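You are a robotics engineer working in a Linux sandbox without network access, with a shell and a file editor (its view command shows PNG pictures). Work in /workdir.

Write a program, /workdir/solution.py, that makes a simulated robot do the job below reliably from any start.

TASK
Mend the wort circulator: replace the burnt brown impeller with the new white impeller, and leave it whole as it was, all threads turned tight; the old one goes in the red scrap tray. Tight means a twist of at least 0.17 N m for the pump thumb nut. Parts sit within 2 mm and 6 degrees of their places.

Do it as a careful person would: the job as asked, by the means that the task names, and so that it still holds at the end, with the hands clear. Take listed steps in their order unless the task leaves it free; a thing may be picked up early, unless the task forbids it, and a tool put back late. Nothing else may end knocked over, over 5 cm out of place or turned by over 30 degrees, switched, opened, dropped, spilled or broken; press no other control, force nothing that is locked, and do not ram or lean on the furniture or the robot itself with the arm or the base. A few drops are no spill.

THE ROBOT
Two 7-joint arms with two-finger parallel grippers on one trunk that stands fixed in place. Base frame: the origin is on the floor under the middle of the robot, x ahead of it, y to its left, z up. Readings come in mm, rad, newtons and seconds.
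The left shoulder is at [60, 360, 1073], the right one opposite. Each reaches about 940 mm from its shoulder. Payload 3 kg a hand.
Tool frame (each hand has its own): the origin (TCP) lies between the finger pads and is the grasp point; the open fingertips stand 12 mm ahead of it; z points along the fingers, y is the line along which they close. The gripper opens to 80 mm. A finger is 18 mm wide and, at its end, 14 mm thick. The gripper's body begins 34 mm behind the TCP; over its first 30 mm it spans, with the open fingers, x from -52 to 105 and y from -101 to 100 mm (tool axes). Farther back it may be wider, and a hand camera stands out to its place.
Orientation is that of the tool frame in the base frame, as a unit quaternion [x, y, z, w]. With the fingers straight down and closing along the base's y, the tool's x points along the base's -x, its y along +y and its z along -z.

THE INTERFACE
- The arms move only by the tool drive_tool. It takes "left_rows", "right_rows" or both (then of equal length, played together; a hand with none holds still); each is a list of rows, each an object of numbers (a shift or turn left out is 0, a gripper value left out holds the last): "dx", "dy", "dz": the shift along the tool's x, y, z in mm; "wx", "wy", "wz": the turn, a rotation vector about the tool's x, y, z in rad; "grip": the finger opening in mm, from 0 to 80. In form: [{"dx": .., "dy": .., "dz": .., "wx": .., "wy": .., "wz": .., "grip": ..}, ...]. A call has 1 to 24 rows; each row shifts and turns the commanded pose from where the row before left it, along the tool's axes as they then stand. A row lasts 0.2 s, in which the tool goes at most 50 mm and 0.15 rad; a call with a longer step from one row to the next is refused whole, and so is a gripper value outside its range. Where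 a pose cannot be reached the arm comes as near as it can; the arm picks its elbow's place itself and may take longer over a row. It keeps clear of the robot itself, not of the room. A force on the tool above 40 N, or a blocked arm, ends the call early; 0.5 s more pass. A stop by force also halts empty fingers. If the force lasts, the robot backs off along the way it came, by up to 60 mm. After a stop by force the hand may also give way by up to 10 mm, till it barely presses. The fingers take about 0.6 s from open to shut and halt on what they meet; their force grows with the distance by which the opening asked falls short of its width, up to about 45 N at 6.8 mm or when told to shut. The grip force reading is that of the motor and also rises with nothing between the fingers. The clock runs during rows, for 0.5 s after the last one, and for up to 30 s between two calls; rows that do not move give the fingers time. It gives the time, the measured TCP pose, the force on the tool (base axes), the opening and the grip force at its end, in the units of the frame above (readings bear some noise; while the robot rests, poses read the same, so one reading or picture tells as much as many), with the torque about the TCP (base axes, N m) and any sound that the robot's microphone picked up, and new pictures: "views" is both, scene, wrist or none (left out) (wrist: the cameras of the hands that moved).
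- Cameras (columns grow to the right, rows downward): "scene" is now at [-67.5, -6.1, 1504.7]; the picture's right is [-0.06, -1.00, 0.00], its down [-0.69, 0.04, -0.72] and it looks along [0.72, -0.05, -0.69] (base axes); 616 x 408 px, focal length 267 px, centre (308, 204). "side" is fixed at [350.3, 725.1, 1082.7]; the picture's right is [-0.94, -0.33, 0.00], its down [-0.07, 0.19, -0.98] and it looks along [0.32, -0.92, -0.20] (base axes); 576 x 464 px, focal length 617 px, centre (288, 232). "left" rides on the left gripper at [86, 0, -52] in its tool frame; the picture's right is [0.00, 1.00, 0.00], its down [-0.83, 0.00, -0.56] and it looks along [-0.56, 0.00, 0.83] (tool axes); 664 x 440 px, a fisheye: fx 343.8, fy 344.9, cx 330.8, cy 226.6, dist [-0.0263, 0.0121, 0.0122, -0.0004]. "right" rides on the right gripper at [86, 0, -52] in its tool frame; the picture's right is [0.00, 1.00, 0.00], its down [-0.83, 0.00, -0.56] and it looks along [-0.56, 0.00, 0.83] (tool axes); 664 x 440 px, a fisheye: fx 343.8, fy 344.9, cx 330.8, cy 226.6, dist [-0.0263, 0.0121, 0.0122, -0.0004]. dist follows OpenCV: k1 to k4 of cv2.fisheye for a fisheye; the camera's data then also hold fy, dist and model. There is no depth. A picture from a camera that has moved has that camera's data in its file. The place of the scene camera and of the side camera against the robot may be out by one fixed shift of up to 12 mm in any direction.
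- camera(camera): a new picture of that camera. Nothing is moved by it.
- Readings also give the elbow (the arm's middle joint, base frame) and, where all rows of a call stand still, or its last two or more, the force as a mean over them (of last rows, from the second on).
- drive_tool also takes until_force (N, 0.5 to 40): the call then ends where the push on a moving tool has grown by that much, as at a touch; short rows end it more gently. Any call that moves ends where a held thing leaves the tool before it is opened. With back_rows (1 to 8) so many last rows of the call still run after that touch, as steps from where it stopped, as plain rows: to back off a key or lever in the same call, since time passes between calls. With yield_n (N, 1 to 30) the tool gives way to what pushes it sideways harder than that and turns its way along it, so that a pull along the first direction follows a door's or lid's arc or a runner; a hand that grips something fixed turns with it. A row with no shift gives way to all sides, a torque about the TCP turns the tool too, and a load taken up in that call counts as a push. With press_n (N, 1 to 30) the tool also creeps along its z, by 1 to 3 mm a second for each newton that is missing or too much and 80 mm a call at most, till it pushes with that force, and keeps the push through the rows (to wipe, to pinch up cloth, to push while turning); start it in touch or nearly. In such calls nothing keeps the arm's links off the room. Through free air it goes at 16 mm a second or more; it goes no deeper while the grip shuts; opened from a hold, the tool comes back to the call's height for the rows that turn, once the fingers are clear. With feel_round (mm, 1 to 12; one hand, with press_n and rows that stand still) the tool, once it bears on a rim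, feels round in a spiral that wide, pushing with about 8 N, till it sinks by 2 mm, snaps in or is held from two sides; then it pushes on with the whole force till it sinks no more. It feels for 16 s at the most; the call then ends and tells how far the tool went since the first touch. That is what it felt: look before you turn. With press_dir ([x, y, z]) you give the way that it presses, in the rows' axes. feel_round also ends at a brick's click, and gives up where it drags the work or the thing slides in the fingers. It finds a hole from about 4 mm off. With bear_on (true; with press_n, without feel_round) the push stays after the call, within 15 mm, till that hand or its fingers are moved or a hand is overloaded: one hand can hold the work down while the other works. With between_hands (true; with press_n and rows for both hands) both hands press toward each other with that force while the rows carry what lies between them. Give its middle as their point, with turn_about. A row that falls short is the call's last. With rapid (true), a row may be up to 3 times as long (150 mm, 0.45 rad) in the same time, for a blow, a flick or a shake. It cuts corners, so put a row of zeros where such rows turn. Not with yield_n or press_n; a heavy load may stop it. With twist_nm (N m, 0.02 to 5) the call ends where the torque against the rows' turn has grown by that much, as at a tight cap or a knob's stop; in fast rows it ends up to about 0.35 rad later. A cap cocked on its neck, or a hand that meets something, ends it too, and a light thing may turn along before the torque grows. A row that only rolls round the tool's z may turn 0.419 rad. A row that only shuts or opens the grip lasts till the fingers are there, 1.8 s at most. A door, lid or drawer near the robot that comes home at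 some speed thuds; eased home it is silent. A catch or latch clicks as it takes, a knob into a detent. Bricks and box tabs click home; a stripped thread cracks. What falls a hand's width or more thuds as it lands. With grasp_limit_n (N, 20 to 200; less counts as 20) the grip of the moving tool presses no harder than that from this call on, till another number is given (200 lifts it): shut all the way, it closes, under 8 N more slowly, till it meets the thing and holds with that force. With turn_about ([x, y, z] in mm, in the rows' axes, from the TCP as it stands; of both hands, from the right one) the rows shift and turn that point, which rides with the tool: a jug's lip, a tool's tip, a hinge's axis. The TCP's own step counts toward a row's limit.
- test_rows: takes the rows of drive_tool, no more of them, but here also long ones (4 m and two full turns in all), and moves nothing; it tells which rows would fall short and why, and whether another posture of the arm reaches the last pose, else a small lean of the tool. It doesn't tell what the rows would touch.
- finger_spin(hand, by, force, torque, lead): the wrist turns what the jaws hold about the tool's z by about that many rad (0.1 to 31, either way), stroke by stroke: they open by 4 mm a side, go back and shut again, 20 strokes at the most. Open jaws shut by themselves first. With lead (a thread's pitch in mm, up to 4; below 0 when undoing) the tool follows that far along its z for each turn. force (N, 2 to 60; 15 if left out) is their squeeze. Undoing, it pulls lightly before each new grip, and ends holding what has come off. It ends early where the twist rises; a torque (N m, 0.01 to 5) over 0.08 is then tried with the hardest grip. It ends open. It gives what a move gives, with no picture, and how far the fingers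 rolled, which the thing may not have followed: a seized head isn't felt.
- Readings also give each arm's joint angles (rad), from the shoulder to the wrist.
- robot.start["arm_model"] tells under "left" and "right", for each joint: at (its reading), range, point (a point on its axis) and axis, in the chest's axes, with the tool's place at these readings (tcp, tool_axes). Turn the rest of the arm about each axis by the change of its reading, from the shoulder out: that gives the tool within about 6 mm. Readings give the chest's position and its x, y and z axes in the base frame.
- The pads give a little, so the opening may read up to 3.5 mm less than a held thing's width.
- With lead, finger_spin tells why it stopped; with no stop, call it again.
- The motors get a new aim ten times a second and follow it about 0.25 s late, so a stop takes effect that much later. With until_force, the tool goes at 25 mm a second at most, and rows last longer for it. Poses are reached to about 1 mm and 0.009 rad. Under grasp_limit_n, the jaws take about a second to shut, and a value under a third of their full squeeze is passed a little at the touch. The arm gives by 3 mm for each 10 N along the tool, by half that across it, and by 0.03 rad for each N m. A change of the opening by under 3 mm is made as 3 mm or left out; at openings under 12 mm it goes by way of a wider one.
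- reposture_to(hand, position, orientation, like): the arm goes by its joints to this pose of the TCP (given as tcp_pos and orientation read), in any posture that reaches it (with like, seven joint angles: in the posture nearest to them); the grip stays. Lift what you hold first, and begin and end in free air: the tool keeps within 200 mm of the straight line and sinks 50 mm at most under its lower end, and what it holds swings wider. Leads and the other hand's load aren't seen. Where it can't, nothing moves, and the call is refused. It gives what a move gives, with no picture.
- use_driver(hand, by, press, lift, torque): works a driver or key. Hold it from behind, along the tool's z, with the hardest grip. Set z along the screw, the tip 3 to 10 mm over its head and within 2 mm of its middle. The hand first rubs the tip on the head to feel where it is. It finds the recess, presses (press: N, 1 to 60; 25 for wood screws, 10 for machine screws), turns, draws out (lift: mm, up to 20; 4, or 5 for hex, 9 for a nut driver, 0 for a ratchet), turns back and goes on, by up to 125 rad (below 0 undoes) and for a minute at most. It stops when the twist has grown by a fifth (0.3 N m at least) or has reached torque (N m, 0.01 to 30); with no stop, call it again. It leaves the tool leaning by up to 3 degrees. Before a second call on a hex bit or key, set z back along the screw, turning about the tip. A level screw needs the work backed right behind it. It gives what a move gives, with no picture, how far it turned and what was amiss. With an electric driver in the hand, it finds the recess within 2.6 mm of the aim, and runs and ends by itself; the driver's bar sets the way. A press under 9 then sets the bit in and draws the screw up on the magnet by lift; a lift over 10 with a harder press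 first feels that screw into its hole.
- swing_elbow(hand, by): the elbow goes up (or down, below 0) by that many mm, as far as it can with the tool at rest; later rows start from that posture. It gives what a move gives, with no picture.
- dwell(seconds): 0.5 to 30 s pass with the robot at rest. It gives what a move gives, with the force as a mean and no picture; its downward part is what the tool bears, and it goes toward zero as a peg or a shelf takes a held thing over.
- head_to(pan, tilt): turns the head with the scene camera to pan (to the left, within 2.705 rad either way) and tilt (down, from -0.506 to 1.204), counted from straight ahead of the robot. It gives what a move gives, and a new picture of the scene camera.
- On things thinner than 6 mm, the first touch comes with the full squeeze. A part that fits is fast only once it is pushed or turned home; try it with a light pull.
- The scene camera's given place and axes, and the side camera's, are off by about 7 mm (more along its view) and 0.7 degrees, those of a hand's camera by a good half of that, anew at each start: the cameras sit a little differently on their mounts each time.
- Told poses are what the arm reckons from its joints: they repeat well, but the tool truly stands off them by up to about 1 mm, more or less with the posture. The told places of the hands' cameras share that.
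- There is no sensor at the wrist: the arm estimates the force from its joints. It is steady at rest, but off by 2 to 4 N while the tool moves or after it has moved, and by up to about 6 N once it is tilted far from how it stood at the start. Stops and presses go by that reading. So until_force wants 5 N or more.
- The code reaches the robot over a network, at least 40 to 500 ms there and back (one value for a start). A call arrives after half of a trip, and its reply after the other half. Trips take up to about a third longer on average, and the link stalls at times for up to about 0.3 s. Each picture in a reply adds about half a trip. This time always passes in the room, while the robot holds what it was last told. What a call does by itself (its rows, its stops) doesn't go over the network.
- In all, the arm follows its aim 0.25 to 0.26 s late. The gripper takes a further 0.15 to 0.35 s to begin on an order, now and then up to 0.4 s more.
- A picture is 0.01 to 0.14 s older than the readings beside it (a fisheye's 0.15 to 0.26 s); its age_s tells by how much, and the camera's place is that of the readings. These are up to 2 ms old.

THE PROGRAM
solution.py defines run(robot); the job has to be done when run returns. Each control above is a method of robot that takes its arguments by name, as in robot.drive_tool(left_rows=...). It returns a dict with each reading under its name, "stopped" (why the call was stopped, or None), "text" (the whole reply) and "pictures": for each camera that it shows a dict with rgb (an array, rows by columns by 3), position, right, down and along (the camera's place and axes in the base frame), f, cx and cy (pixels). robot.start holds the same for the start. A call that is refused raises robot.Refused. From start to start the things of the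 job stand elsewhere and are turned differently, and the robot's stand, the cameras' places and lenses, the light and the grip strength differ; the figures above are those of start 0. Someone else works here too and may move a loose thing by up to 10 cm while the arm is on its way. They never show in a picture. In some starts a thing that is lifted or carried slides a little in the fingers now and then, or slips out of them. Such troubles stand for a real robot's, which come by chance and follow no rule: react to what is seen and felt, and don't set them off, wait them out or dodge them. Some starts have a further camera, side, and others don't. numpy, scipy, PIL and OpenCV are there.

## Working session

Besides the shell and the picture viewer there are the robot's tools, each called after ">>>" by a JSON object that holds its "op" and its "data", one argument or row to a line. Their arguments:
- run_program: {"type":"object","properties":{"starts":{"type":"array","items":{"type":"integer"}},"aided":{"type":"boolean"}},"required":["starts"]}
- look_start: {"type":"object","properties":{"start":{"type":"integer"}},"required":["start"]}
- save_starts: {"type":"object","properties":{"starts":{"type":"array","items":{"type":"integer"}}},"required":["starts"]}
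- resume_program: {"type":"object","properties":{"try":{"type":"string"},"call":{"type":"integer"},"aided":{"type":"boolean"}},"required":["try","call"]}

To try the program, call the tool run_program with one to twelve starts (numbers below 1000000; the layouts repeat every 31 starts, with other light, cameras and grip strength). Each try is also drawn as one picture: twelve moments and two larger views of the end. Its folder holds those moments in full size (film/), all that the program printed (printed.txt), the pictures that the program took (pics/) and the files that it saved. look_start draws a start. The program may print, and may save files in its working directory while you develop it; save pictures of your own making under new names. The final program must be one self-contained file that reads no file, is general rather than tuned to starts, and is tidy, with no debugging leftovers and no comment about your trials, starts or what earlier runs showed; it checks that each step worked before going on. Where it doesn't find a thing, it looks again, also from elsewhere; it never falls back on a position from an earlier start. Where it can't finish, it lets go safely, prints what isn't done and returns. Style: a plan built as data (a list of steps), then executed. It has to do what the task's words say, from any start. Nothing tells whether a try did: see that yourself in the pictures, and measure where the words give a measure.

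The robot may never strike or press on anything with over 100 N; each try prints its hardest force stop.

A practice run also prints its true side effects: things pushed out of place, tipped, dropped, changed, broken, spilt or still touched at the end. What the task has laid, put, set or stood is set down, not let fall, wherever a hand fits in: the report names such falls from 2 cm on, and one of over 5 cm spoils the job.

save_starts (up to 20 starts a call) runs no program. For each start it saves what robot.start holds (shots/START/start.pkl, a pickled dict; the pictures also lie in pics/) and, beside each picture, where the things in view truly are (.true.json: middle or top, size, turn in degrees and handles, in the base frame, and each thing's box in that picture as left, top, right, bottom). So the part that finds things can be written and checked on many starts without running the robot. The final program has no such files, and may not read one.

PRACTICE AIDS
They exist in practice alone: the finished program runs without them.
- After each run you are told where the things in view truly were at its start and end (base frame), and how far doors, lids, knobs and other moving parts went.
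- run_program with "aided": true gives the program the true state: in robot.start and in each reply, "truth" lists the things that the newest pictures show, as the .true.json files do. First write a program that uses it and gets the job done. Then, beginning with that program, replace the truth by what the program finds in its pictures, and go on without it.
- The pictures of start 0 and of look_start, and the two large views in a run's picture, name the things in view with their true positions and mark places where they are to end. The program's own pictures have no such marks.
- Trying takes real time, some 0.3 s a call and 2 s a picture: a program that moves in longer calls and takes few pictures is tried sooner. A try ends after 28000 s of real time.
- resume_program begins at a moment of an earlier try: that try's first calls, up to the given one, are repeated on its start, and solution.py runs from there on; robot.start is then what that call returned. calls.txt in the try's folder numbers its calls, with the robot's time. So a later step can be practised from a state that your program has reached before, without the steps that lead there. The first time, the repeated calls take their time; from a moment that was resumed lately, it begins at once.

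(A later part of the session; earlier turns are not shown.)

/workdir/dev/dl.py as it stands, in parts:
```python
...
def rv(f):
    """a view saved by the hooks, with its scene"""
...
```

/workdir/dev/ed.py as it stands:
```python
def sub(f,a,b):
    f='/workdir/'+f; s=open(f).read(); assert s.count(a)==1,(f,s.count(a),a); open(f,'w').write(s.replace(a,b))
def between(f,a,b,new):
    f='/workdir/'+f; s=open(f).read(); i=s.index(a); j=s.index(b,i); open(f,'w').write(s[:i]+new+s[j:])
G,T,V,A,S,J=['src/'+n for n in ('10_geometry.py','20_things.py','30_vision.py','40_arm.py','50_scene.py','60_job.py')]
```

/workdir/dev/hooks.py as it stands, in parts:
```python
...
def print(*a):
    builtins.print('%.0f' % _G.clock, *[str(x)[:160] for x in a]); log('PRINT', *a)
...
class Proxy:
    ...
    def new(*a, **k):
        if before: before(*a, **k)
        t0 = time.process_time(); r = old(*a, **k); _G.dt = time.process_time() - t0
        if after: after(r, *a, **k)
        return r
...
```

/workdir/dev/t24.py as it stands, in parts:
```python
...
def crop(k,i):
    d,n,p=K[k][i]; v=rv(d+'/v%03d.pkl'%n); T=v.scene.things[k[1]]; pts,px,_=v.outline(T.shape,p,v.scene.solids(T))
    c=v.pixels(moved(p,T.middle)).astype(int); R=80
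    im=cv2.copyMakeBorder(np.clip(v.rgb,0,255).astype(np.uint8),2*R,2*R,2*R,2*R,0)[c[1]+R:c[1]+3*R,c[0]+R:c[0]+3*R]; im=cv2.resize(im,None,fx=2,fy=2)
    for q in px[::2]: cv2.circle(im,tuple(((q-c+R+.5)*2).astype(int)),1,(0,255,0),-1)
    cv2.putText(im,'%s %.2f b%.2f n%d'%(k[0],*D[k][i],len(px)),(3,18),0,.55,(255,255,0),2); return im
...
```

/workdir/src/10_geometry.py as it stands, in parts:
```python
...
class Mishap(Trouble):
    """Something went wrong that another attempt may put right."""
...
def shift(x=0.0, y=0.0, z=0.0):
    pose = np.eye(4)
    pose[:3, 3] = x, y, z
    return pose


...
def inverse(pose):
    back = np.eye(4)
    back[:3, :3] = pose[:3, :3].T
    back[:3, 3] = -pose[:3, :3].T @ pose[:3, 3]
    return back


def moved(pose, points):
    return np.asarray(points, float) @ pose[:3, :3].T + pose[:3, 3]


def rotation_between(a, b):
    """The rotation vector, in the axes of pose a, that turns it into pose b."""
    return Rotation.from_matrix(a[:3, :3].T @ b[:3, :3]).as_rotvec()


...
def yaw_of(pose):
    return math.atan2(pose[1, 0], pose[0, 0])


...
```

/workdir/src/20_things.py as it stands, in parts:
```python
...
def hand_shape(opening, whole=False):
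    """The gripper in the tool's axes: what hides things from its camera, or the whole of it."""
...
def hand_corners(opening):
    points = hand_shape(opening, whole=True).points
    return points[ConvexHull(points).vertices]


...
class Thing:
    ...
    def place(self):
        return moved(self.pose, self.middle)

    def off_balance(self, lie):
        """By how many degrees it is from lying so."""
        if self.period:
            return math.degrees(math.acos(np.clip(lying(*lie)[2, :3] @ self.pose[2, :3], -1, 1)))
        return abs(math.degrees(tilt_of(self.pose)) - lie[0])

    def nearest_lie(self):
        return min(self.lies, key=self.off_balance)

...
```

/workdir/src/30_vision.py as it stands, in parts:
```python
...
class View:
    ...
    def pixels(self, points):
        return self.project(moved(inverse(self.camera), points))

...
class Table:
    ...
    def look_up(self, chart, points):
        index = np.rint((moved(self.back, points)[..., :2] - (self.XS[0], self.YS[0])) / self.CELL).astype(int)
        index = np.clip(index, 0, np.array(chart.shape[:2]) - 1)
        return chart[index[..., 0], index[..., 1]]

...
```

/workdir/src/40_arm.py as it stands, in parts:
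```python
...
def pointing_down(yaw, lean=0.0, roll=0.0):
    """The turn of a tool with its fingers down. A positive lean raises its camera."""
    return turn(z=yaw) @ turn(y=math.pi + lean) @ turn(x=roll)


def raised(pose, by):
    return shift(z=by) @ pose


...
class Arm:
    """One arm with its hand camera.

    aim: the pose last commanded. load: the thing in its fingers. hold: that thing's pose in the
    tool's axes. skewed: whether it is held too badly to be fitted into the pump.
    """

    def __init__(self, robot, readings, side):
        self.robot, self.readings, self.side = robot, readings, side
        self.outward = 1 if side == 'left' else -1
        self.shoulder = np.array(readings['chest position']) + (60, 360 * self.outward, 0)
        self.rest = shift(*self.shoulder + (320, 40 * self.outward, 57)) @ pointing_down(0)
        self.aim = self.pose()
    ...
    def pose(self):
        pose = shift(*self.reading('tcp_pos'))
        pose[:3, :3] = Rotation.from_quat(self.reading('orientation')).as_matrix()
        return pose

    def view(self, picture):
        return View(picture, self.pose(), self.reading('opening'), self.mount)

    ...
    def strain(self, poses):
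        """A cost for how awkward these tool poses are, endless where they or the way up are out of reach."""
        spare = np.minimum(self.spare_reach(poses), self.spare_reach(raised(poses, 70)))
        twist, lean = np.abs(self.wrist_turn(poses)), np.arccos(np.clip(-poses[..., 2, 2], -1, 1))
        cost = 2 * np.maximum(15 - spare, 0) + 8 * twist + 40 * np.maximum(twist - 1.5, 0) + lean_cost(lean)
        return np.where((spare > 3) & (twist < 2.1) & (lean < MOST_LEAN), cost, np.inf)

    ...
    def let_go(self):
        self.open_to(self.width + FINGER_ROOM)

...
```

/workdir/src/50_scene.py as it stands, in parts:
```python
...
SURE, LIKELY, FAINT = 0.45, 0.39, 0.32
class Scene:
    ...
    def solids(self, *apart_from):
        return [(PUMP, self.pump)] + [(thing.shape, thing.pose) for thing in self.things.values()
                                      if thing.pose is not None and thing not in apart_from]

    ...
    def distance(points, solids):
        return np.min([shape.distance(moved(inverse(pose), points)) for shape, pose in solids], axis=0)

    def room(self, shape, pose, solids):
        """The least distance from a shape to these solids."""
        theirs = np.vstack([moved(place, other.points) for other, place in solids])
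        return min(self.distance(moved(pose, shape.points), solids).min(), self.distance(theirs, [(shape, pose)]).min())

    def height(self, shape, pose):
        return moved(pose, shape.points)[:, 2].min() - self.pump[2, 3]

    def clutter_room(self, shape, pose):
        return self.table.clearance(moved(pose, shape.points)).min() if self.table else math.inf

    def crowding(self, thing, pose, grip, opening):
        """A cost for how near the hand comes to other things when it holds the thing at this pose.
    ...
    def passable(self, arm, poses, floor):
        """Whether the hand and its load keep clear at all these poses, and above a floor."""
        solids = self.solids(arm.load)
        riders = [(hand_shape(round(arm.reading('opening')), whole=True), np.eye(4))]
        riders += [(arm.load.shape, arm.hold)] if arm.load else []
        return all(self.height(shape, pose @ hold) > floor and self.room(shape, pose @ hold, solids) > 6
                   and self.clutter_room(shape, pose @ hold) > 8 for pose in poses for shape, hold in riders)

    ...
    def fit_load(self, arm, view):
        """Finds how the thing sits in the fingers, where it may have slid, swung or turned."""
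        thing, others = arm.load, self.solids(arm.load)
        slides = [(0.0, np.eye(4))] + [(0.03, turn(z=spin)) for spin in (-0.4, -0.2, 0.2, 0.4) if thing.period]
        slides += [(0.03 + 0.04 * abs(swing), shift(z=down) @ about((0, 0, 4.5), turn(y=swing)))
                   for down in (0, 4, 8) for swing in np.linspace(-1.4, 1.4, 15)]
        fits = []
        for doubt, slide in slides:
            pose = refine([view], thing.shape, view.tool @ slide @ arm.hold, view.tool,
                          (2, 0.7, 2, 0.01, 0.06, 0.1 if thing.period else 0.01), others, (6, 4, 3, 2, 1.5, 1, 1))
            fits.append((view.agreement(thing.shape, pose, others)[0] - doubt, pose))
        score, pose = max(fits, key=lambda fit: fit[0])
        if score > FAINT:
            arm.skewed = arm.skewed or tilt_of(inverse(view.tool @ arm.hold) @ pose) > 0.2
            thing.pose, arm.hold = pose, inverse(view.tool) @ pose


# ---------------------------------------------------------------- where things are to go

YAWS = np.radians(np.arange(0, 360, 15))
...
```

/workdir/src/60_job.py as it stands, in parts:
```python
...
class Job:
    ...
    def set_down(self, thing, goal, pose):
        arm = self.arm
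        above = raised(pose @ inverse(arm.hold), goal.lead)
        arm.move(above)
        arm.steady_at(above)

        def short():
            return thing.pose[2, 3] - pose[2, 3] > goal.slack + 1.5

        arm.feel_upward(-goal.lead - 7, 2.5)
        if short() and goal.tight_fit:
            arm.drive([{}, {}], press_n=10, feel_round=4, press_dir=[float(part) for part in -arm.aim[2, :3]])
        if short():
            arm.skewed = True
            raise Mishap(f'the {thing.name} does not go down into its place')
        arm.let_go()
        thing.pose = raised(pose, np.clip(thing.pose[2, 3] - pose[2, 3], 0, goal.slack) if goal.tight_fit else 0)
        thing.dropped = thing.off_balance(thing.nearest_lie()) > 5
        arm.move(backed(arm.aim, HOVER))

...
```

```bash
cd /workdir; awk '/put the head back/{f=1} f' runs/035_start126/log.txt | cut -c1-210 | sed -n 1,62p; echo; awk '/put the head back/{f=1} f' runs/035_start128/log.txt | cut -c1-210 | sed -n 8,45p
```

```text
 599.3 ===  put the head back
 599.3  plan head OnPump  ('right', '[ -22.8 -276.1   42.2] y-15 l-0 r-0.0', 'grip', array([-0., -0., 42.])) 1.6s
 602.9    #185 r 1  [ -2.3  -1.4 141.8] y30 l-1 r-0.0 F [-1.4  0.  -0.1] Tz 0.13 o 43.4 0.0 
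 605.2    #186 r 8  [ -24.6 -276.2   93. ] y-15 l-0 r-0.2 F [ 0.6  1.5 -0.3] Tz 0.2 o 43.4 0.1 
 606.2  view v029 right [ -24.6 -275.9   92.8] y-15 l-0 r-0.0
 606.2   confirm head True [56 57 56 52] [ -23.  -276.1    0. ] yaw-45.0 tilt0.1 | err [-0.6  0.5 -0.2] true yaw -135.0 tilt 0 6.1s
 614.3    #190 r 3  [ -43.3 -270.9   91.9] y-15 l-21 r-0.1 F [ 0.   1.1 -1. ] Tz 0.09 o 43.4 0.1 
 615.4    #191 r 2  [ -43.  -270.9   91.6] y-15 l-21 r0.1 F [ 0.4  0.5 -0.8] Tz 0.32 o 43.4 0.0 
 616.6    #192 r 2  [ -42.2 -270.8   90.6] y-15 l-21 r0.1 F [-1.3  0.1  0.2] Tz 0.18 o 43.4 0.1 
 619.3    #193 r 10 {'until_force': 7.0} [ -25.  -275.    43.9] y-15 l-21 r0.1 F [ 0.2  1.9 -1.5] Tz 0.15 o 43.4 0.0 
 620.8    #194 r 2  [ -25.  -275.1   43.7] y-15 l-21 r0.0 F [ 0.6  2.2 -1.1] Tz 0.14 o 26.9 43.6 
 620.8 PRINT SKEW head -21
 623.2    #195 r 8  [ -23.3 -276.2   71.7] y-15 l0 r-0.1 F [-1.2  1.6 -2.1] Tz 0.0 o 26.9 43.8 
 624.3    #196 r 2 {'until_force': 30} [ -23.2 -276.3   79. ] y-15 l-0 r-0.1 F [-1.8  1.6 -2.5] Tz 0.12 o 26.9 44.3 
 630.0    #197 r 24  [  -6.4 -110.9  141.9] y13 l0 r1.7 F [ -1.5 -21.6   3.2] Tz -0.08 o 26.9 44.7 
 632.8    #198 r 10  [ -1.7  -0.7 141. ] y30 l0 r0.1 F [-3.4 -2.4  0.1] Tz 0.05 o 26.4 44.0 
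 633.8    #199 r 1  [ -0.8  -0.  140.8] y30 l-0 r0.0 F [-5.7 -2.5 -0.6] Tz 0.07 o 26.2 44.0 
 634.7  view v030 right [ -0.8  -0.  140.8] y30 l-0 r0.0
 634.7   load head moved [0. 0. 0.] [0. 0. 0.] agree 0.04 | err [ 10.4   1.7 -12.4] true yaw -98.0 tilt 49
 634.7   pump as seen [-0.3 -0.1 -0.2] yaw0.1 tilt0.0
 634.7  carry head OnPump [-0.3 -0.1 65.8] yaw0.1 tilt0.0
 644.9    #202 r 1  [ -0.6   0.4 141. ] y30 l-0 r-0.1 F [-5.2 -1.9 -0.2] Tz 0.07 o 26.2 44.4 
 646.3    #203 r 16 {'until_force': 7.0} [  0.    1.3 140.3] y30 l-0 r-0.1 F [-1.5 -0.5 -3.3] Tz 0.02 o 25.8 44.3 STOP stopped in row 3 (right hand): the force on the tool changed by as much as was asked; the 
 664.0    #204 r 2 {'press_n': 10, 'feel_round': 4} [-11.4   5.5 118.5] y28 l6 r-4.5 F [-1.4  1.8 -3. ] Tz -0.06 o 25.7 43.3 STOP stopped in row 2 (right hand): it sank and bears again, or is held from two side
 664.0 PRINT put the head back: the head does not go down into its place
 665.9    #205 r 6 {'until_force': 30} [-10.8   6.1 141. ] y29 l6 r-4.5 F [-0.3 -0.4 -3.2] Tz -0.12 o 25.7 43.8 
 671.8    #206 r 24  [  -7.8 -195.3  146. ] y-15 l0 r0.2 F [-0.2  0.9 -2.8] Tz 0.13 o 25.7 44.1 
 673.3    #207 r 4  [  -7.2 -195.1  107.5] y-15 l-0 r0.2 F [-1.5  0.9 -2. ] Tz 0.11 o 25.7 44.1 
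 674.3  view v031 right [  -7.3 -195.3  107.4] y-15 l0 r0.2
 674.3   load head moved [0. 0. 0.] [0. 0. 0.] agree 0.07 | err [ 10.   -6.8 -14.8] true yaw -139.0 tilt 61
 674.3  carry head OnTable [  -8. -196.    0.] yaw-45.0 tilt0.0
 679.6    #210 r 2  [  -7.3 -196.4  107.1] y-15 l0 r-0.3 F [-0.7  0.1 -3. ] Tz 0.13 o 25.7 44.0 
 683.7    #211 r 24 {'until_force': 7.0} [  -7.  -196.2   73.2] y-15 l0 r-0.3 F [-0.3  0.6 -3.3] Tz 0.2 o 25.7 43.7 STOP stopped in row 17 (right hand): the force on the tool changed by as much as was asked; th
 683.7 PRINT put the head back: the head does not go down into its place
 684.8    #212 r 2 {'until_force': 30} [  -7.7 -195.9   80.9] y-15 l0 r-0.3 F [ 0.1  1.  -3. ] Tz 0.08 o 25.7 43.9 
 686.4    #213 r 3  [  -8.8 -196.   106.8] y-15 l-0 r0.2 F [ 0.3 -0.2 -3.3] Tz -0.19 o 25.7 44.3 
 687.3  view v032 right [  -9.  -195.7  106.8] y-15 l-0 r0.2
 687.3   load head moved [0. 0. 0.] [0. 0. 0.] agree 0.07 | err [ 10.5  -7.1 -15.5] true yaw -140.0 tilt 60
 687.3  carry head OnTable [  -8. -196.    0.] yaw-45.0 tilt0.0
 692.5    #216 r 2  [  -8.3 -195.7  106.9] y-15 l-0 r0.2 F [-0.5  0.4 -3. ] Tz 0.05 o 25.7 44.7 
 696.5    #217 r 24 {'until_force': 7.0} [  -8.  -195.9   73.5] y-15 l-0 r-0.0 F [-0.4  0.2 -2.1] Tz 0.05 o 25.7 44.3 STOP stopped in row 16 (right hand): the force on the tool changed by as much as was asked; 
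 696.5 PRINT put the head back: the head does not go down into its place
 697.7    #218 r 2 {'until_force': 30} [  -8.4 -196.4   81.9] y-15 l-0 r-0.0 F [-0.3  0.8 -2.7] Tz 0.02 o 25.7 44.3 
 699.3    #219 r 3  [  -8.4 -195.8  106.2] y-15 l0 r0.1 F [-0.3  0.6 -3.4] Tz -0.09 o 25.7 43.5 
 700.3  view v033 right [  -8.3 -195.8  106.6] y-15 l0 r0.1
 700.3   load head moved [0. 0. 0.] [0. 0. 0.] agree 0.07 | err [ 10.1  -7.2 -15.6] true yaw -139.0 tilt 61
 700.3  carry head OnTable [  -8. -196.    0.] yaw-45.0 tilt0.0
 708.4    #222 r 24 {'until_force': 7.0} [  -7.8 -196.1   73.5] y-15 l0 r0.1 F [-1.1  0.6 -3.3] Tz 0.21 o 25.7 43.8 STOP stopped in row 16 (right hand): the force on the tool changed by as much as was asked; th
 708.4 PRINT put the head back: the head does not go down into its place
 709.5    #223 r 2 {'until_force': 30} [  -8.1 -195.1   81.2] y-15 l0 r0.1 F [-1.9  0.7 -3.3] Tz 0.07 o 25.7 44.3 
 711.1    #224 r 3  [  -8.5 -195.8  106.5] y-15 l-0 r0.2 F [-0.4  0.1 -3.8] Tz 0.05 o 25.7 44.2 
 712.0  view v034 right [  -8.5 -195.7  106.5] y-15 l-0 r0.2
 712.0   load head moved [0. 0. 0.] [0. 0. 0.] agree 0.07 | err [ 10.8  -7.2 -15.7] true yaw -139.0 tilt 61
 712.0  carry head OnTable [  -8. -196.    0.] yaw-45.0 tilt0.0
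 720.0    #227 r 24 {'until_force': 7.0} [  -8.7 -195.2   73.4] y-15 l-0 r0.2 F [-1.3 -0.5 -3.4] Tz -0.01 o 25.7 43.9 STOP stopped in row 16 (right hand): the force on the tool changed by as much as was asked; 
 720.0 PRINT put the head back: the head does not go down into its place
 721.1    #228 r 2 {'until_force': 30} [  -8.4 -195.5   81.8] y-15 l-0 r0.2 F [-1.8  1.7 -4.1] Tz -0.15 o 25.7 44.2 
 722.8    #229 r 3  [  -8.4 -196.7  106.2] y-15 l0 r-0.3 F [-0.8  1.  -2.8] Tz -0.26 o 25.7 44.0 
 723.7  view v035 right [  -8.4 -196.5  106.2] y-15 l0 r-0.3
 723.7   load head moved [0. 0. 0.] [0. 0. 0.] agree 0.07 | err [ 10.   -6.8 -14.9] true yaw -139.0 tilt 61
 723.7  carry head OnTable [  -8. -196.    0.] yaw-45.0 tilt0.0
 732.2    #232 r 24 {'until_force': 7.0} [  -7.6 -196.2   73.4] y-15 l0 r-0.3 F [-0.6  1.3 -2.6] Tz -0.02 o 25.7 43.6 STOP stopped in row 16 (right hand): the force on the tool changed by as much as was asked; 

 582.9    #185 r 11 {'until_force': 7.0} [ -10.6 -227.5   44.6] y0 l-19 r0.0 F [-1.2  1.7  1.2] Tz -0.07 o 43.5 0.0 
 584.4    #186 r 2  [ -10.6 -227.5   44.5] y0 l-19 r-0.1 F [-0.9  1.9  1. ] Tz -0.08 o 26.8 34.0 
 584.4 PRINT SKEW head -19
 586.5    #187 r 7  [  -9.  -227.7   72.7] y0 l-0 r-0.2 F [ 0.   0.5 -2.7] Tz -0.17 o 26.8 34.3 
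 587.6    #188 r 2 {'until_force': 30} [  -9.1 -227.3   79.9] y0 l-0 r-0.1 F [ 0.3  1.3 -3.3] Tz -0.18 o 26.8 34.0 
 593.2    #189 r 24  [ -2.1 -51.1 143.1] y23 l0 r0.3 F [-1.1 -4.2  0. ] Tz 0.02 o 25.9 33.3 
 594.9    #190 r 5  [ -0.7  -0.3 141.6] y30 l0 r0.0 F [ 0.1  1.  -1.6] Tz -0.1 o 25.7 34.2 
 595.8    #191 r 1  [  0.2  -0.1 141.4] y30 l-0 r-0.1 F [ 0.2  0.7 -2.2] Tz -0.09 o 25.7 33.7 
 596.7  view v027 right [  0.2  -0.1 141.3] y30 l-0 r-0.1
 596.7   load head moved [0. 0. 0.] [0. 0. 0.] agree 0.08 | err [ 12.1   2.8 -13.8] true yaw -97.0 tilt 57
 596.7   pump as seen [ 0.3  0.1 -0.4] yaw0.1 tilt0.1
 596.7  carry head OnPump [ 0.2  0.1 65.6] yaw0.1 tilt0.1
 604.8    #194 r 1  [  0.2  -0.1 141.3] y30 l-0 r-0.1 F [ 0.3  0.7 -2.1] Tz -0.09 o 25.7 33.7 
 606.3    #195 r 16 {'until_force': 7.0} [  0.7   0.6 140.1] y30 l0 r-0.3 F [ 0.6  1.5 -1.3] Tz -0.06 o 25.7 33.8 STOP stopped in row 4 (right hand): the force on the tool changed by as much as was asked; the 
 621.8    #196 r 2 {'press_n': 10, 'feel_round': 4} [ -8.2   4.1 120.9] y30 l5 r-2.3 F [-0.2 -0.5 -2.5] Tz -0.17 o 25.7 34.4 STOP stopped in row 2 (right hand): it sank and bears again, or is held from two side
 621.8 PRINT put the head back: the head does not go down into its place
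 623.5    #197 r 5 {'until_force': 30} [ -7.8   4.7 142.2] y30 l5 r-2.3 F [ 1.3  1.4 -1.9] Tz -0.15 o 25.7 34.1 
 629.3    #198 r 24  [  -8.9 -222.9  144.7] y7 l1 r-0.2 F [ 0.2  1.1 -1.1] Tz -0.09 o 25.7 33.9 
 632.2    #199 r 11  [  -8.6 -291.5  108.3] y-0 l0 r0.1 F [-0.5  1.  -0.9] Tz -0.02 o 25.7 34.0 
 633.1  view v028 right [  -8.6 -291.5  108.3] y-0 l0 r0.1
 633.1   load head moved [0. 0. 0.] [0. 0. 0.] agree 0.06 | err [ 11.7  -3.6 -15.8] true yaw -124.0 tilt 60
 633.1  carry head OnTable [  -8. -292.    0.] yaw-30.0 tilt0.0
 641.5    #202 r 24 {'until_force': 7.0} [  -8.2 -291.7   72.6] y-0 l0 r-0.1 F [-0.1  0.6 -2.8] Tz -0.13 o 25.7 34.1 STOP stopped in row 18 (right hand): the force on the tool changed by as much as was asked; t
 641.5 PRINT put the head back: the head does not go down into its place
 642.6    #203 r 2 {'until_force': 30} [  -8.9 -291.7   80.2] y-0 l0 r-0.2 F [ 0.   0.5 -3.2] Tz -0.24 o 25.7 34.7 
 644.1    #204 r 3  [  -8.2 -291.8  106.9] y-0 l0 r0.5 F [-0.6  0.5 -3.2] Tz -0.17 o 25.7 33.9 
 645.0  view v029 right [  -8.1 -291.8  106.8] y-0 l0 r0.5
 645.0   load head moved [0. 0. 0.] [0. 0. 0.] agree 0.06 | err [ 12.3  -4.1 -15.4] true yaw -124.0 tilt 60
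 645.0  carry head OnTable [  -8. -292.    0.] yaw-30.0 tilt0.0
 652.8    #207 r 24 {'until_force': 7.0} [  -8.1 -291.9   72.8] y-0 l0 r0.1 F [ 1.1  0.6 -2.2] Tz -0.07 o 25.7 34.1 STOP stopped in row 16 (right hand): the force on the tool changed by as much as was asked; th
 652.8 PRINT put the head back: the head does not go down into its place
 653.9    #208 r 2 {'until_force': 30} [  -7.9 -292.1   80.9] y-0 l-0 r0.1 F [ 0.4  0.9 -2.6] Tz -0.17 o 25.7 34.5 
 655.4    #209 r 3  [  -8.1 -292.1  106.9] y-0 l0 r0.1 F [ 0.9 -0.1 -1.3] Tz -0.21 o 25.7 34.0 
 656.3  view v030 right [  -8.1 -292.   106.7] y-0 l0 r0.1
 656.3   load head moved [0. 0. 0.] [0. 0. 0.] agree 0.05 | err [ 12.3  -3.2 -15.4] true yaw -124.0 tilt 60
 656.3  carry head OnTable [  -8. -292.    0.] yaw-30.0 tilt0.0
 664.2    #212 r 24 {'until_force': 7.0} [  -7.6 -292.1   72.7] y-0 l0 r0.1 F [ 0.6  2.  -1.4] Tz -0.09 o 25.7 34.3 STOP stopped in row 16 (right hand): the force on the tool changed by as much as was asked; th
 664.2 PRINT put the head back: the head does not go down into its place
```

```bash
cd /workdir && awk '/set the left nut aside/{f=1} f' runs/035_start114/log.txt | cut -c1-210 | sed -n 1,30p; grep -B12 -A3 "shut to 0" runs/035_start124/log.txt | cut -c1-200; cat dev/sv.py
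```

```text
 385.5 ===  set the left nut aside
 386.9    #89 r 4 {'until_force': 30} [ -0.3  52.5 114.5] y67 l-0 r-0.1 F [ 0.6 -0.7 -0.4] Tz -0.24 o 23.1 34.1 
 390.0    #90 r 19  [-41.1 116.6 107.8] y6 l-0 r-0.2 F [ 0.8 -0.3  1.7] Tz -0.08 o 0.0 26.6 STOP stopped in row 12 (right hand): the held thing left the tool; the commanded pose is now th
 391.2    #91 r 1  [-41.2 117.  108. ] y6 l-0 r-0.2 F [0.8 0.3 2.1] Tz -0.09 o 39.1 0.0 
 392.1    #92 r 1  [-40.9 116.4 138.5] y6 l-0 r-0.4 F [0.5 1.3 1.8] Tz -0.19 o 39.1 0.0 
 392.1 PRINT set the left nut aside: the left nut slipped out of the fingers
 392.9  view v014 right [-41.2 116.7 138. ] y6 l-0 r-0.3
 392.9   confirm left nut False [0 0 0 0] [-41.1 116.6  92. ] yaw6.3 tilt0.1 | err [-36.7  37.4  87.5] true yaw 85.0 tilt 156 0.5s
 394.8    #95 r 2  [-90.9 116.9 185. ] y-0 l0 r-0.1 F [1.7 0.  1.5] Tz -0.17 o 39.1 0.1 
 395.6  view v015 right [-90.8 116.6 185.4] y-0 l0 r0.0
 395.6   confirm left nut False [0 0 0 0] [-41.1 116.6  92. ] yaw6.3 tilt0.1 | err [-36.7  37.4  87.5] true yaw 85.0 tilt 156 0.4s
 397.2    #98 r 2  [-131.3  166.4  219.9] y-0 l0 r0.1 F [0.9 0.9 0.8] Tz -0.17 o 39.1 0.0 
 397.9  view v016 right [-131.3  166.7  220.2] y-0 l0 r0.0
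 397.9   seek left nut True [47 43 43] [ 2.1 76.2  5.6] yaw165.7 tilt50.4 | err [ 0.3 -1.6 -1.9] true yaw 85.0 tilt 156 7.4s
 397.9  plan left nut OnTable (0, 0) None 1.2s
 397.9  plan left nut OnTable (0, 0) None 2.2s
 397.9  plan left nut OnTable (54, 0) None 1.9s
 411.7  view v017 right [-131.3  166.7  220.1] y-0 l0 r0.0
 411.7   confirm left nut True [58 54 58 53] [ 1.2 76.1  5.4] yaw162.3 tilt48.9 | err [-0.4 -1.4 -1.9] true yaw 85.0 tilt 156 2.1s
 411.7 PRINT set the left nut aside: no hand can get at the left nut
 415.1  view v018 right [-131.3  166.7  220.1] y-0 l0 r0.0
 415.1   confirm left nut True [60 59 60 55] [ 0.8 75.9  5.5] yaw161.3 tilt47.6 | err [-0.6 -1.5 -1.7] true yaw 85.0 tilt 156 2.1s
 415.1  plan left nut OnTable (0, 0) None 2.1s
 415.1  plan left nut OnTable (0, 0) None 2.1s
 415.1  plan left nut OnTable (54, 0) None 1.8s
 424.6  view v019 right [-131.3  166.7  220.2] y-0 l0 r0.0
 424.6   confirm left nut True [59 58 60 53] [ 0.5 76.1  5.6] yaw161.5 tilt46.7 | err [-0.8 -1.4 -1.4] true yaw 85.0 tilt 156 2.3s
 424.6 PRINT set the left nut aside: no hand can get at the left nut
 428.2  view v020 right [-131.3  166.7  220.1] y-0 l0 r0.0
 428.2   confirm left nut True [53 53 61 49] [ 1.2 76.4  6.2] yaw163.9 tilt52.1 | err [-0.7 -1.2 -1.5] true yaw 85.0 tilt 156 2.2s
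 627.4 ===  put the right nut on its stud
 627.4  plan right nut OnPump  ('right', '[ -39.7 -261.1   15. ] y15 l0 r0.0', 'grip', array([-0.,  0., 15.])) 0.6s
 630.4    #186 r 1  [  8.6   4.6 159.1] y30 l11 r0.3 F [-0.3  0.1  0. ] Tz 0.06 o 38.6 0.0 
 633.1    #187 r 9  [ -39.7 -261.3   65.8] y15 l0 r0.3 F [ 0.2 -1.6  0.4] Tz -0.1 o 38.6 0.0 
 634.1  view v030 right [ -39.8 -261.3   66.1] y15 l0 r0.4
 634.1   confirm right nut True [82 84 81 44] [ -39.4 -261.3   -0. ] yaw15.0 tilt0.1 | err [ 0.1  0.7 -0.4] true yaw -39.0 tilt 0 0.9s
 637.0    #191 r 2  [ -26.8 -258.4   67.1] y15 l15 r0.3 F [ 0.4 -1.3  0.7] Tz -0.02 o 38.6 0.0 
 638.1    #192 r 2  [ -26.8 -257.1   65.7] y15 l14 r0.3 F [ 1.9 -1.3 -0.5] Tz -0.05 o 38.6 0.2 
 641.0    #193 r 10 {'until_force': 7.0} [ -38.3 -260.7   17.4] y15 l14 r0.3 F [ 0.6 -0.6  0.3] Tz -0.02 o 38.6 0.0 
 642.7    #194 r 2  [ -38.4 -260.5   17.4] y15 l14 r0.3 F [ 0.6 -0.6  0.3] Tz -0.02 o 0.0 35.5 
 644.1    #195 r 1  [ -38.4 -260.5   17.4] y15 l14 r0.3 F [ 0.5 -0.7  0.3] Tz -0.02 o 39.0 0.0 
 645.2    #196 r 2  [ -26.6 -257.4   66.1] y15 l14 r0.3 F [ 1.4 -1.3  0.3] Tz -0.02 o 39.0 0.1 
 645.2 PRINT put the right nut on its stud: the fingers shut to 0 mm instead of on the right nut
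 645.2  plan right nut OnPump  ('right', '[ -39.4 -261.3   15. ] y15 l0 r0.0', 'grip', array([-0.,  0., 15.])) 0.6s
 647.0    #197 r 2  [ -39.2 -261.1   65.8] y15 l0 r0.5 F [ 1.2 -0.4 -0.6] Tz -0.01 o 39.0 0.1 
 648.0  view v031 right [ -39.3 -261.1   66. ] y15 l0 r0.5
# python3 dev/sv.py RUNDIR n n n ... : montage of saved views with believed outlines (-n: plain)
exec(open('/workdir/dev/dl.py').read())
d=glob.glob('/workdir/runs/'+sys.argv[1])[0]; ims=[]; plain='-n' in sys.argv
for n in [a for a in sys.argv[2:] if a!='-n']:
    v=rv('%s/v%03d.pkl'%(d,int(n)))
    ims.append(draw(v,[] if plain or v.scene.pump is None else v.scene.solids(),None,1)); cv2.putText(ims[-1],n,(5,25),0,.8,(0,255,255),2)
mont(ims,2 if len(ims)>1 else 1)
```

```bash
cd /workdir && python3 - <<'EOF'
exec(open('/workdir/dev/ed.py').read())
sub(S,"""            thing.pose, arm.hold = pose, inverse(view.tool) @ pose
""","""            thing.pose, arm.hold = pose, inverse(view.tool) @ pose
        elif score < FAINT / 2:
            arm.skewed = True
""")
sub(S,"""        return all(self.height(shape, pose @ hold) > floor and self.room(shape, pose @ hold, solids) > 6
""","""        margin = 35 if arm.skewed else 6
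        return all(self.height(shape, pose @ hold) > floor and self.room(shape, pose @ hold, solids) > margin
""")
sub(A,"skewed: whether it is held too badly to be fitted into the pump.","skewed: whether it seems to sit otherwise in them than was meant.")
sub(J,"""        if short():
            arm.skewed = True
            raise Mishap(f'the {thing.name} does not go down into its place')
        arm.let_go()
        thing.pose = raised(pose, np.clip(thing.pose[2, 3] - pose[2, 3], 0, goal.slack) if goal.tight_fit else 0)
        thing.dropped = thing.off_balance(thing.nearest_lie()) > 5
""","""        if short() and not arm.skewed:
            arm.skewed = True
            raise Mishap(f'the {thing.name} does not go down into its place')
        arm.let_go()
        thing.dropped = short() or thing.off_balance(thing.nearest_lie()) > 5
        thing.pose = raised(pose, np.clip(thing.pose[2, 3] - pose[2, 3], 0, goal.slack) if goal.tight_fit else 0)
""")
EOF
for f in $(grep -l "no hand can get" runs/0{23,26,27,29,35}_*/log.txt); do echo "== $f $(grep -c 'no hand can get' $f) $(tail -1 $f | cut -c1-70)"; grep -B8 "no hand can get" $f | grep -E "confirm|seek" | tail -1 | cut -c1-200; grep " view v" $f | tail -1 | cut -c1-30; done
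```

```text
== runs/023_start10/log.txt 8  596.3 PRINT Stopped: no hand can get at the new impeller. Not done: f
 591.5   confirm new impeller True [53 53 63 56] [-163.6  453.6   47.6] yaw91.4 tilt140.3 | err [-381.5  437.6  749.3] true yaw -47.0 tilt 73 0.5s
 591.5  view v045 right [-129.
== runs/023_start12/log.txt 9  415.0 PRINT Stopped: no hand can get at the head. Not done: set the h
 409.7   confirm head True [71 71] [-0.2 -0.  66.3] yaw0.0 tilt0.1 | err [-0.2 -0.   0.1] true yaw -90.0 tilt 0 0.1s
 409.7  view v024 right [-50.1
== runs/026_start10/log.txt 8  659.7 PRINT Stopped: no hand can get at the left nut. Not done: put t
 654.2   confirm left nut True [77 79 77 67] [-87.9 127.2  15.9] yaw-179.7 tilt180.0  0.5s
 654.2  view v051 right [-120.
== runs/026_start21/log.txt 8  697.0 PRINT Stopped: no hand can get at the left nut. Not done: put t
 689.7   confirm left nut True [75 75 75 68] [-46.5  97.2  15.9] yaw-180.0 tilt180.0 | err [ 0.5  0.1 -1.3] true yaw 129.0 tilt 180 0.7s
 689.7  view v049 right [-161.
== runs/027_start25/log.txt 8  281.8 PRINT Stopped: no hand can get at the right nut. Not done: set 
 276.2   confirm right nut True [56 54 56 53] [ 67.2 -62.   16. ] yaw-179.9 tilt180.0 | err [ 0.3 -1.5  0.3] true yaw -116.0 tilt 180 0.8s
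 276.2  view v026 right [-90.9
== runs/027_start26/log.txt 8  321.7 PRINT Stopped: no hand can get at the right nut. Not done: set 
 316.0   confirm right nut True [71 79 71 51] [ 55.  -66.9  -0.2] yaw0.2 tilt0.1 | err [-0.2 -0.4 -0.7] true yaw -32.0 tilt 0 0.9s
 316.0  view v027 right [-19.9
== runs/027_start27/log.txt 5  595.6 PRINT Stopped: the right nut slipped out of the fingers. Not do
 539.1   seek right nut True [74 51 31 30] [-0.7 51.8 94.1] yaw-135.2 tilt178.5 | err [-0.9  1.2  6.2] true yaw -135.0 tilt 0 7.1s
 574.3  view v060 right [-51.8
== runs/027_start3/log.txt 8  452.7 PRINT Stopped: no hand can get at the left nut. Not done: set t
 445.5   confirm left nut True [57 57 53 52] [ 35.1 102.6  11.9] yaw162.1 tilt89.9 | err [ 2.1  0.8 -0. ] true yaw -30.0 tilt 90 0.9s
 445.5  view v028 right [-117.
== runs/027_start30/log.txt 8  779.5 PRINT Stopped: no hand can get at the old impeller. Not done: p
 771.5   confirm old impeller True [59 56 57 53] [ 2.3 95.9 14.3] yaw-51.2 tilt72.3 | err [ 0.3 -0.4  0.4] true yaw 51.0 tilt 73 1.9s
 771.5  view v046 right [-70. 
== runs/029_start57/log.txt 8  315.2 PRINT Stopped: no hand can get at the right nut. Not done: set 
 310.2   confirm right nut True [63 65 62 61] [ 44.7 -68.9  15.8] yaw179.9 tilt179.9  0.8s
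 310.2  view v026 right [-122.
== runs/029_start58/log.txt 8  525.0 PRINT Stopped: no hand can get at the left nut. Not done: set t
 519.9   confirm left nut True [71 72 72 72] [-22.7  83.1  15.9] yaw-135.2 tilt180.0 | err [-0.1  0.  -0.5] true yaw 164.0 tilt 180 0.8s
 519.9  view v032 right [-67.5
== runs/029_start59/log.txt 8  568.4 PRINT Stopped: no hand can get at the old impeller. Not done: p
 561.4   confirm old impeller True [55 59 53 53] [83.4 36.8 14.5] yaw113.1 tilt73.6 | err [ 0.4 -0.  -2.1] true yaw 36.0 tilt 73 1.5s
 561.4  view v036 right [-89.3
== runs/029_start61/log.txt 8  711.1 PRINT Stopped: no hand can get at the old impeller. Not done: p
 704.0   confirm old impeller True [52 57 51 50] [ 42.5 -82.9  13.6] yaw-74.2 tilt71.4 | err [ 0.1  0.5 -0.1] true yaw 152.0 tilt 72 1.2s
 704.0  view v041 right [-130.
== runs/035_start114/log.txt 12  526.2 PRINT Stopped: no hand can get at the left nut. Not done: set t
 518.1   confirm left nut True [54 55 60 49] [ 1.2 76.4  6.1] yaw164.4 tilt52.1 | err [-0.7 -1.3 -1.5] true yaw 85.0 tilt 156 1.9s
 518.1  view v033 right [-131.
```

```bash
cd /workdir && cat > dev/stuck.py <<'EOF'
exec(open('/workdir/dev/dl.py').read())
CASES=[('027_start25',26,'right nut'),('027_start26',27,'right nut'),('027_start3',28,'left nut'),('027_start30',46,'old impeller'),
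('029_start57',26,'right nut'),('029_start58',32,'left nut'),('029_start59',36,'old impeller'),('029_start61',41,'old impeller'),('035_start114',33,'left nut')]
if __name__=='__main__':
    from PIL import Image, ImageDraw
    M=Image.new('RGB',(1200,1200))
    for i,(r,n,name) in enumerate(CASES):
        v=rv('runs/%s/v%03d.pkl'%(r,n)); u,w=v.pixels(v.scene.things[name].place())
        im=Image.fromarray(np.clip(v.rgb*1.3,0,255).astype(np.uint8)).crop((int(u-90),int(w-90),int(u+90),int(w+90))).resize((400,400),Image.LANCZOS).rotate(180)
        ImageDraw.Draw(im).text((4,4),r+' '+name,fill='red'); M.paste(im,(400*(i%3),400*(i//3)))
    M.save('dev/a.png')
EOF
python3 dev/stuck.py
```

```text
(no output)
```

View /workdir/dev/a.png

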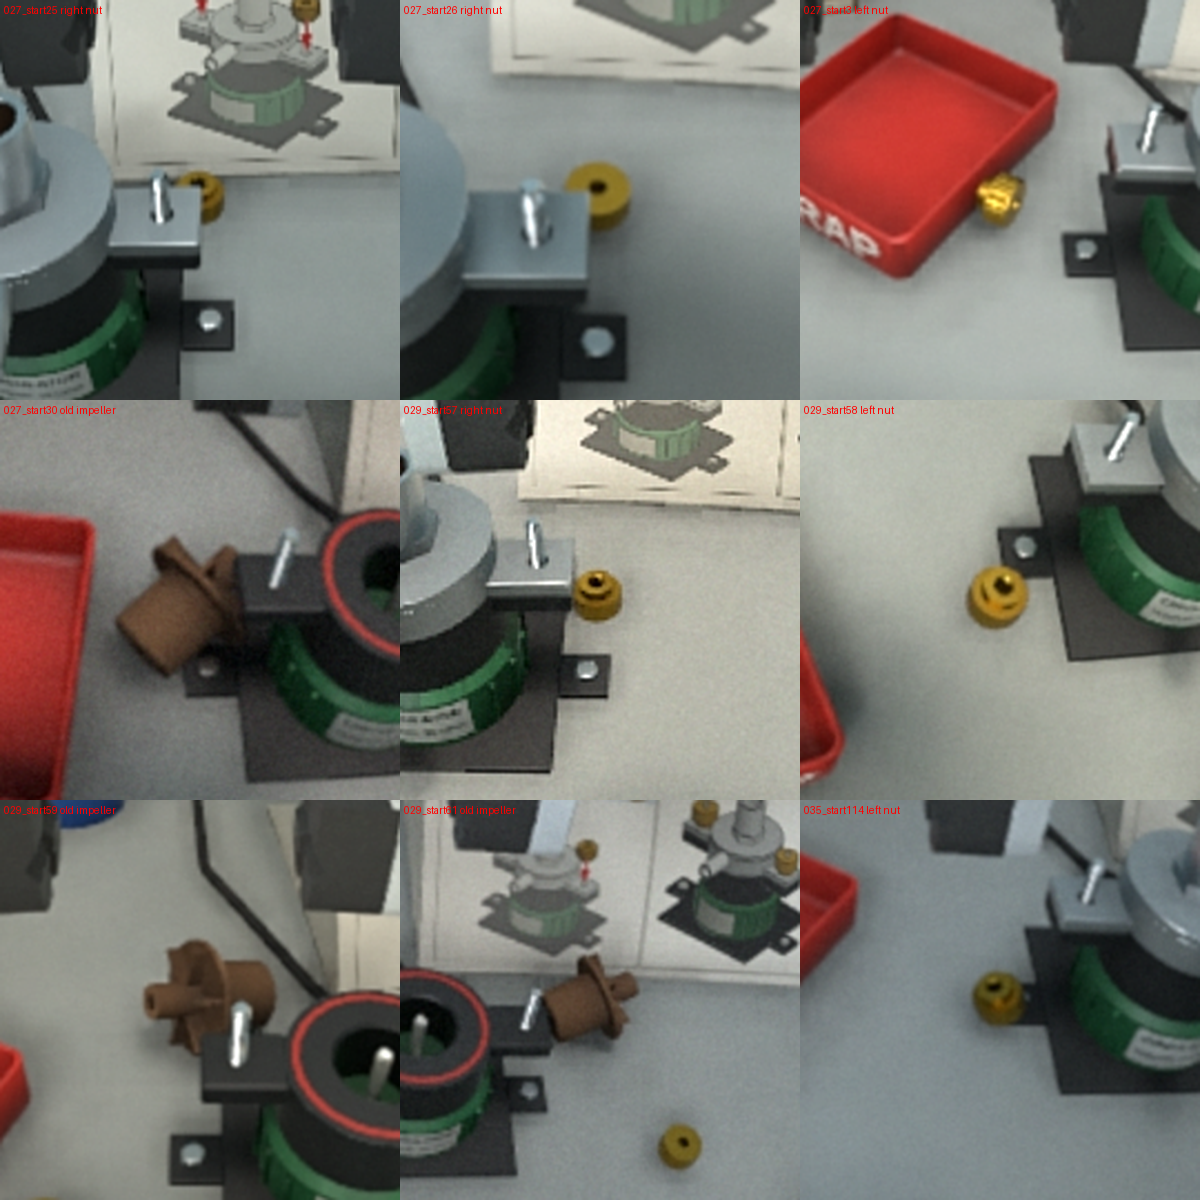

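```bash
cd /workdir && cat > dev/t31.py <<'EOF'
exec(open('/workdir/dev/stuck.py').read().split("if __name__")[0])
from multiprocessing import Pool
cv2.setNumThreads(1)
class R:
    def test_rows(self,**k): return {'text':'every row is in reach'}
def mkarm(side,aim):
    a=Arm.__new__(Arm); a.robot=R(); a.side=side; a.outward=1 if side=='left' else -1; a.skewed=False
    a.shoulder=np.array([0,0,1073.1])+(60,360*a.outward,0); a.aim=aim; return a
def ft(P,T):
    T=inverse(P)@T; y = math.atan2(-T[0, 1], T[1, 1]); r = np.degrees(rotation_between(pointing_down(y), T))
    return '%s y%.0f l%.0f r%.0f' % (T[:3, 3].round().astype(int), math.degrees(y), r[1], r[0])
def one(c):
    r,n,name=c; v=rv('runs/%s/v%03d.pkl'%(r,n)); sc=v.scene; T=sc.things[name]; arms=[mkarm(s,v.tool) for s in ('right','left')]
    pts=moved(T.pose,T.shape.points); mid=T.place(); P=sc.pump; out=[]; t0=time.time()
    for yaw in YAWS:
      for lean in np.radians(np.arange(-36,55,9)):
        Rm=pointing_down(yaw,lean); loc=(pts-mid)@Rm[:3,:3]; lo,hi=loc[:,1].min(),loc[:,1].max(); op=hi-lo+8
        if op>80: continue
        for dx in (0,-6,6):
          for dz in (-5,-9):
            tool=shift(*mid)@Rm@shift(dx,(lo+hi)/2,dz)
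            h=moved(tool,hand_corners(round(op)))[:,2].min()-P[2,3]
            if h<-2: continue
            tool=raised(tool,max(1.5-h,0))
            if sc.room(hand_shape(round(op),whole=True),tool,[(T.shape,T.pose)])<1: continue
            st=[float(a.strain(tool)) for a in arms]
            if min(st)==np.inf: continue
            cr=sc.crowding(T,T.pose,inverse(T.pose)@tool,op)
            if cr<np.inf: out.append((cr+min(st),'rl'[int(np.argmin(st))],ft(P,tool),round(op),round(sc.room(hand_shape(round(op),whole=True),tool,sc.solids(T)),1),round(float(sc.clutter_room(hand_shape(round(op),whole=True),tool)))))
    out.sort()
    return '%s %s %s: %d pinches %.0fs\n'%(r,name,moved(inverse(P),mid).round(),len(out),time.time()-t0)+''.join('     %s\n'%(o,) for o in out[:2])
if __name__=='__main__':
    with Pool(2) as p: print(''.join(p.map(one,CASES,1)))
EOF
python3 dev/t31.py
```

```text
027_start25 right nut [ 67. -62.   5.]: 0 pinches 1s
027_start26 right nut [ 55. -67.  10.]: 0 pinches 2s
027_start3 left nut [ 25. 106.  12.]: 0 pinches 3s
027_start30 old impeller [21. 72. 24.]: 5 pinches 3s
     (np.float64(71.3948762237932), 'l', '[18 82 28] y-90 l-36 r0', 65, np.float64(3.8), 57)
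     (np.float64(80.1199739943971), 'l', '[17 79 31] y75 l36 r-0', 66, np.float64(5.9), 42)
029_start57 right nut [ 45. -69.   5.]: 0 pinches 1s
029_start58 left nut [-23.  83.   5.]: 0 pinches 2s
029_start59 old impeller [71. 65. 23.]: 4 pinches 2s
     (np.float64(110.74800261649513), 'l', '[71 70 31] y90 l36 r-0', 62, np.float64(6.5), 24)
     (np.float64(119.61142062909758), 'l', '[71 75 27] y90 l36 r-0', 62, np.float64(2.9), 25)
029_start61 old impeller [  50. -112.   25.]: 4 pinches 3s
     (np.float64(90.51953298098076), 'r', '[  46 -105   34] y-15 l0 r0', 67, np.float64(4.2), -6)
     (np.float64(100.69253424591263), 'r', '[  46 -105   30] y-15 l0 r0', 67, np.float64(2.6), -8)
035_start114 left nut [-8. 79. 15.]: 6 pinches 4s
     (np.float64(49.27158863800102), 'l', '[-13  87  20] y-60 l-27 r-0', 33, np.float64(6.7), 96)
     (np.float64(56.568710735997485), 'l', '[-15  86  20] y-45 l-27 r0', 32, np.float64(3.6), 104)
```

```bash
cd /workdir && cat > dev/t32.py <<'EOF'
exec(open('/workdir/dev/t31.py').read().split("def one(")[0])
def one(c):
    r,n,name=c; v=rv('runs/%s/v%03d.pkl'%(r,n)); sc=v.scene; T=sc.things[name]; arms=[mkarm(s,v.tool) for s in ('right','left')]
    pts=moved(T.pose,T.shape.points); mid=T.place(); P=sc.pump; out=[]; t0=time.time(); solids=sc.solids(T); now=sc.room(T.shape,T.pose,solids); ne=0
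    for a in YAWS:
      d=np.array([math.cos(a),math.sin(a),0])
      if any(sc.room(T.shape,shift(*s*d)@T.pose,solids)<min(now,1)-0.5 for s in (5,12,20,30,40)): continue
      end=shift(*40*d)@T.pose
      gain=min(sc.distance(moved(end,T.middle)[None]+(0,0,50),solids)[0],sc.table.look_up(sc.table.to_clutter,moved(end,T.middle)))
      for yaw in YAWS:
       for lean in np.radians([-30,-15,0,15,30,45]):
        for op,y in ((0,0),(80,47),(80,-47)):
            Rm=pointing_down(yaw,lean)@shift(0,-y,-9); hand=hand_shape(op,whole=True)
            tool=shift(*mid-d*(-(pts-mid)@d).max()-15*d)@Rm
            tool=raised(tool,P[2,3]+5.5-moved(tool,hand_corners(op))[:,2].min())
            if moved(tool,(0,y,12))[2]>P[2,3]+12: continue
            st=[float(max(b.strain(tool),b.strain(shift(*44*d)@tool))) for b in arms]
            if min(st)==np.inf: continue
            ne+=1
            if sc.room(hand,tool,solids+[(T.shape,T.pose)])<1.5: continue
            cr=max(sc.crowding(T,shift(*s*d)@T.pose,inverse(T.pose)@tool,op) for s in (0,22,44))
            if cr<np.inf: out.append((round(cr+min(st)-gain),'rl'[int(np.argmin(st))],ft(P,tool),op,y,'dir',round(math.degrees(a-yaw_of(P))),'gain',round(gain)))
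    out.sort()
    return '%s %s %s: %d shoves of %d %.0fs\n'%(r,name,moved(inverse(P),mid).round(),len(out),ne,time.time()-t0)+''.join('     %s\n'%(o,) for o in out[:3])
if __name__=='__main__':
    with Pool(2) as p: print(''.join(p.map(one,CASES,1)))
EOF
python3 dev/t32.py
```

```text
027_start25 right nut [ 67. -62.   5.]: 0 shoves of 1415 6s
027_start26 right nut [ 55. -67.  10.]: 0 shoves of 2924 11s
027_start3 left nut [ 25. 106.  12.]: 0 shoves of 3720 15s
027_start30 old impeller [21. 72. 24.]: 0 shoves of 0 0s
029_start57 right nut [ 45. -69.   5.]: 0 shoves of 2356 9s
029_start58 left nut [-23.  83.   5.]: 9 shoves of 3103 13s
     (6, 'r', '[-44  82  20] y105 l30 r0', 80, -47, 'dir', 195, 'gain', 50)
     (9, 'r', '[-43  75  20] y105 l30 r0', 80, -47, 'dir', 180, 'gain', 53)
     (9, 'r', '[-43  88  20] y90 l30 r0', 80, -47, 'dir', 180, 'gain', 53)
029_start59 old impeller [71. 65. 23.]: 0 shoves of 1272 6s
029_start61 old impeller [  50. -112.   25.]: 1 shoves of 2534 10s
     (121, 'r', '[ -16 -138   20] y75 l-30 r0', 80, -47, 'dir', 60, 'gain', 9)
035_start114 left nut [-8. 79. 15.]: 5 shoves of 2667 9s
     (25, 'l', '[-75  46  20] y-60 l-30 r0', 80, 47, 'dir', 30, 'gain', 35)
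     (30, 'l', '[-82  64  20] y-75 l-30 r0', 80, 47, 'dir', 15, 'gain', 30)
     (41, 'r', '[-82  64  20] y105 l30 r-0', 80, -47, 'dir', 15, 'gain', 30)
```

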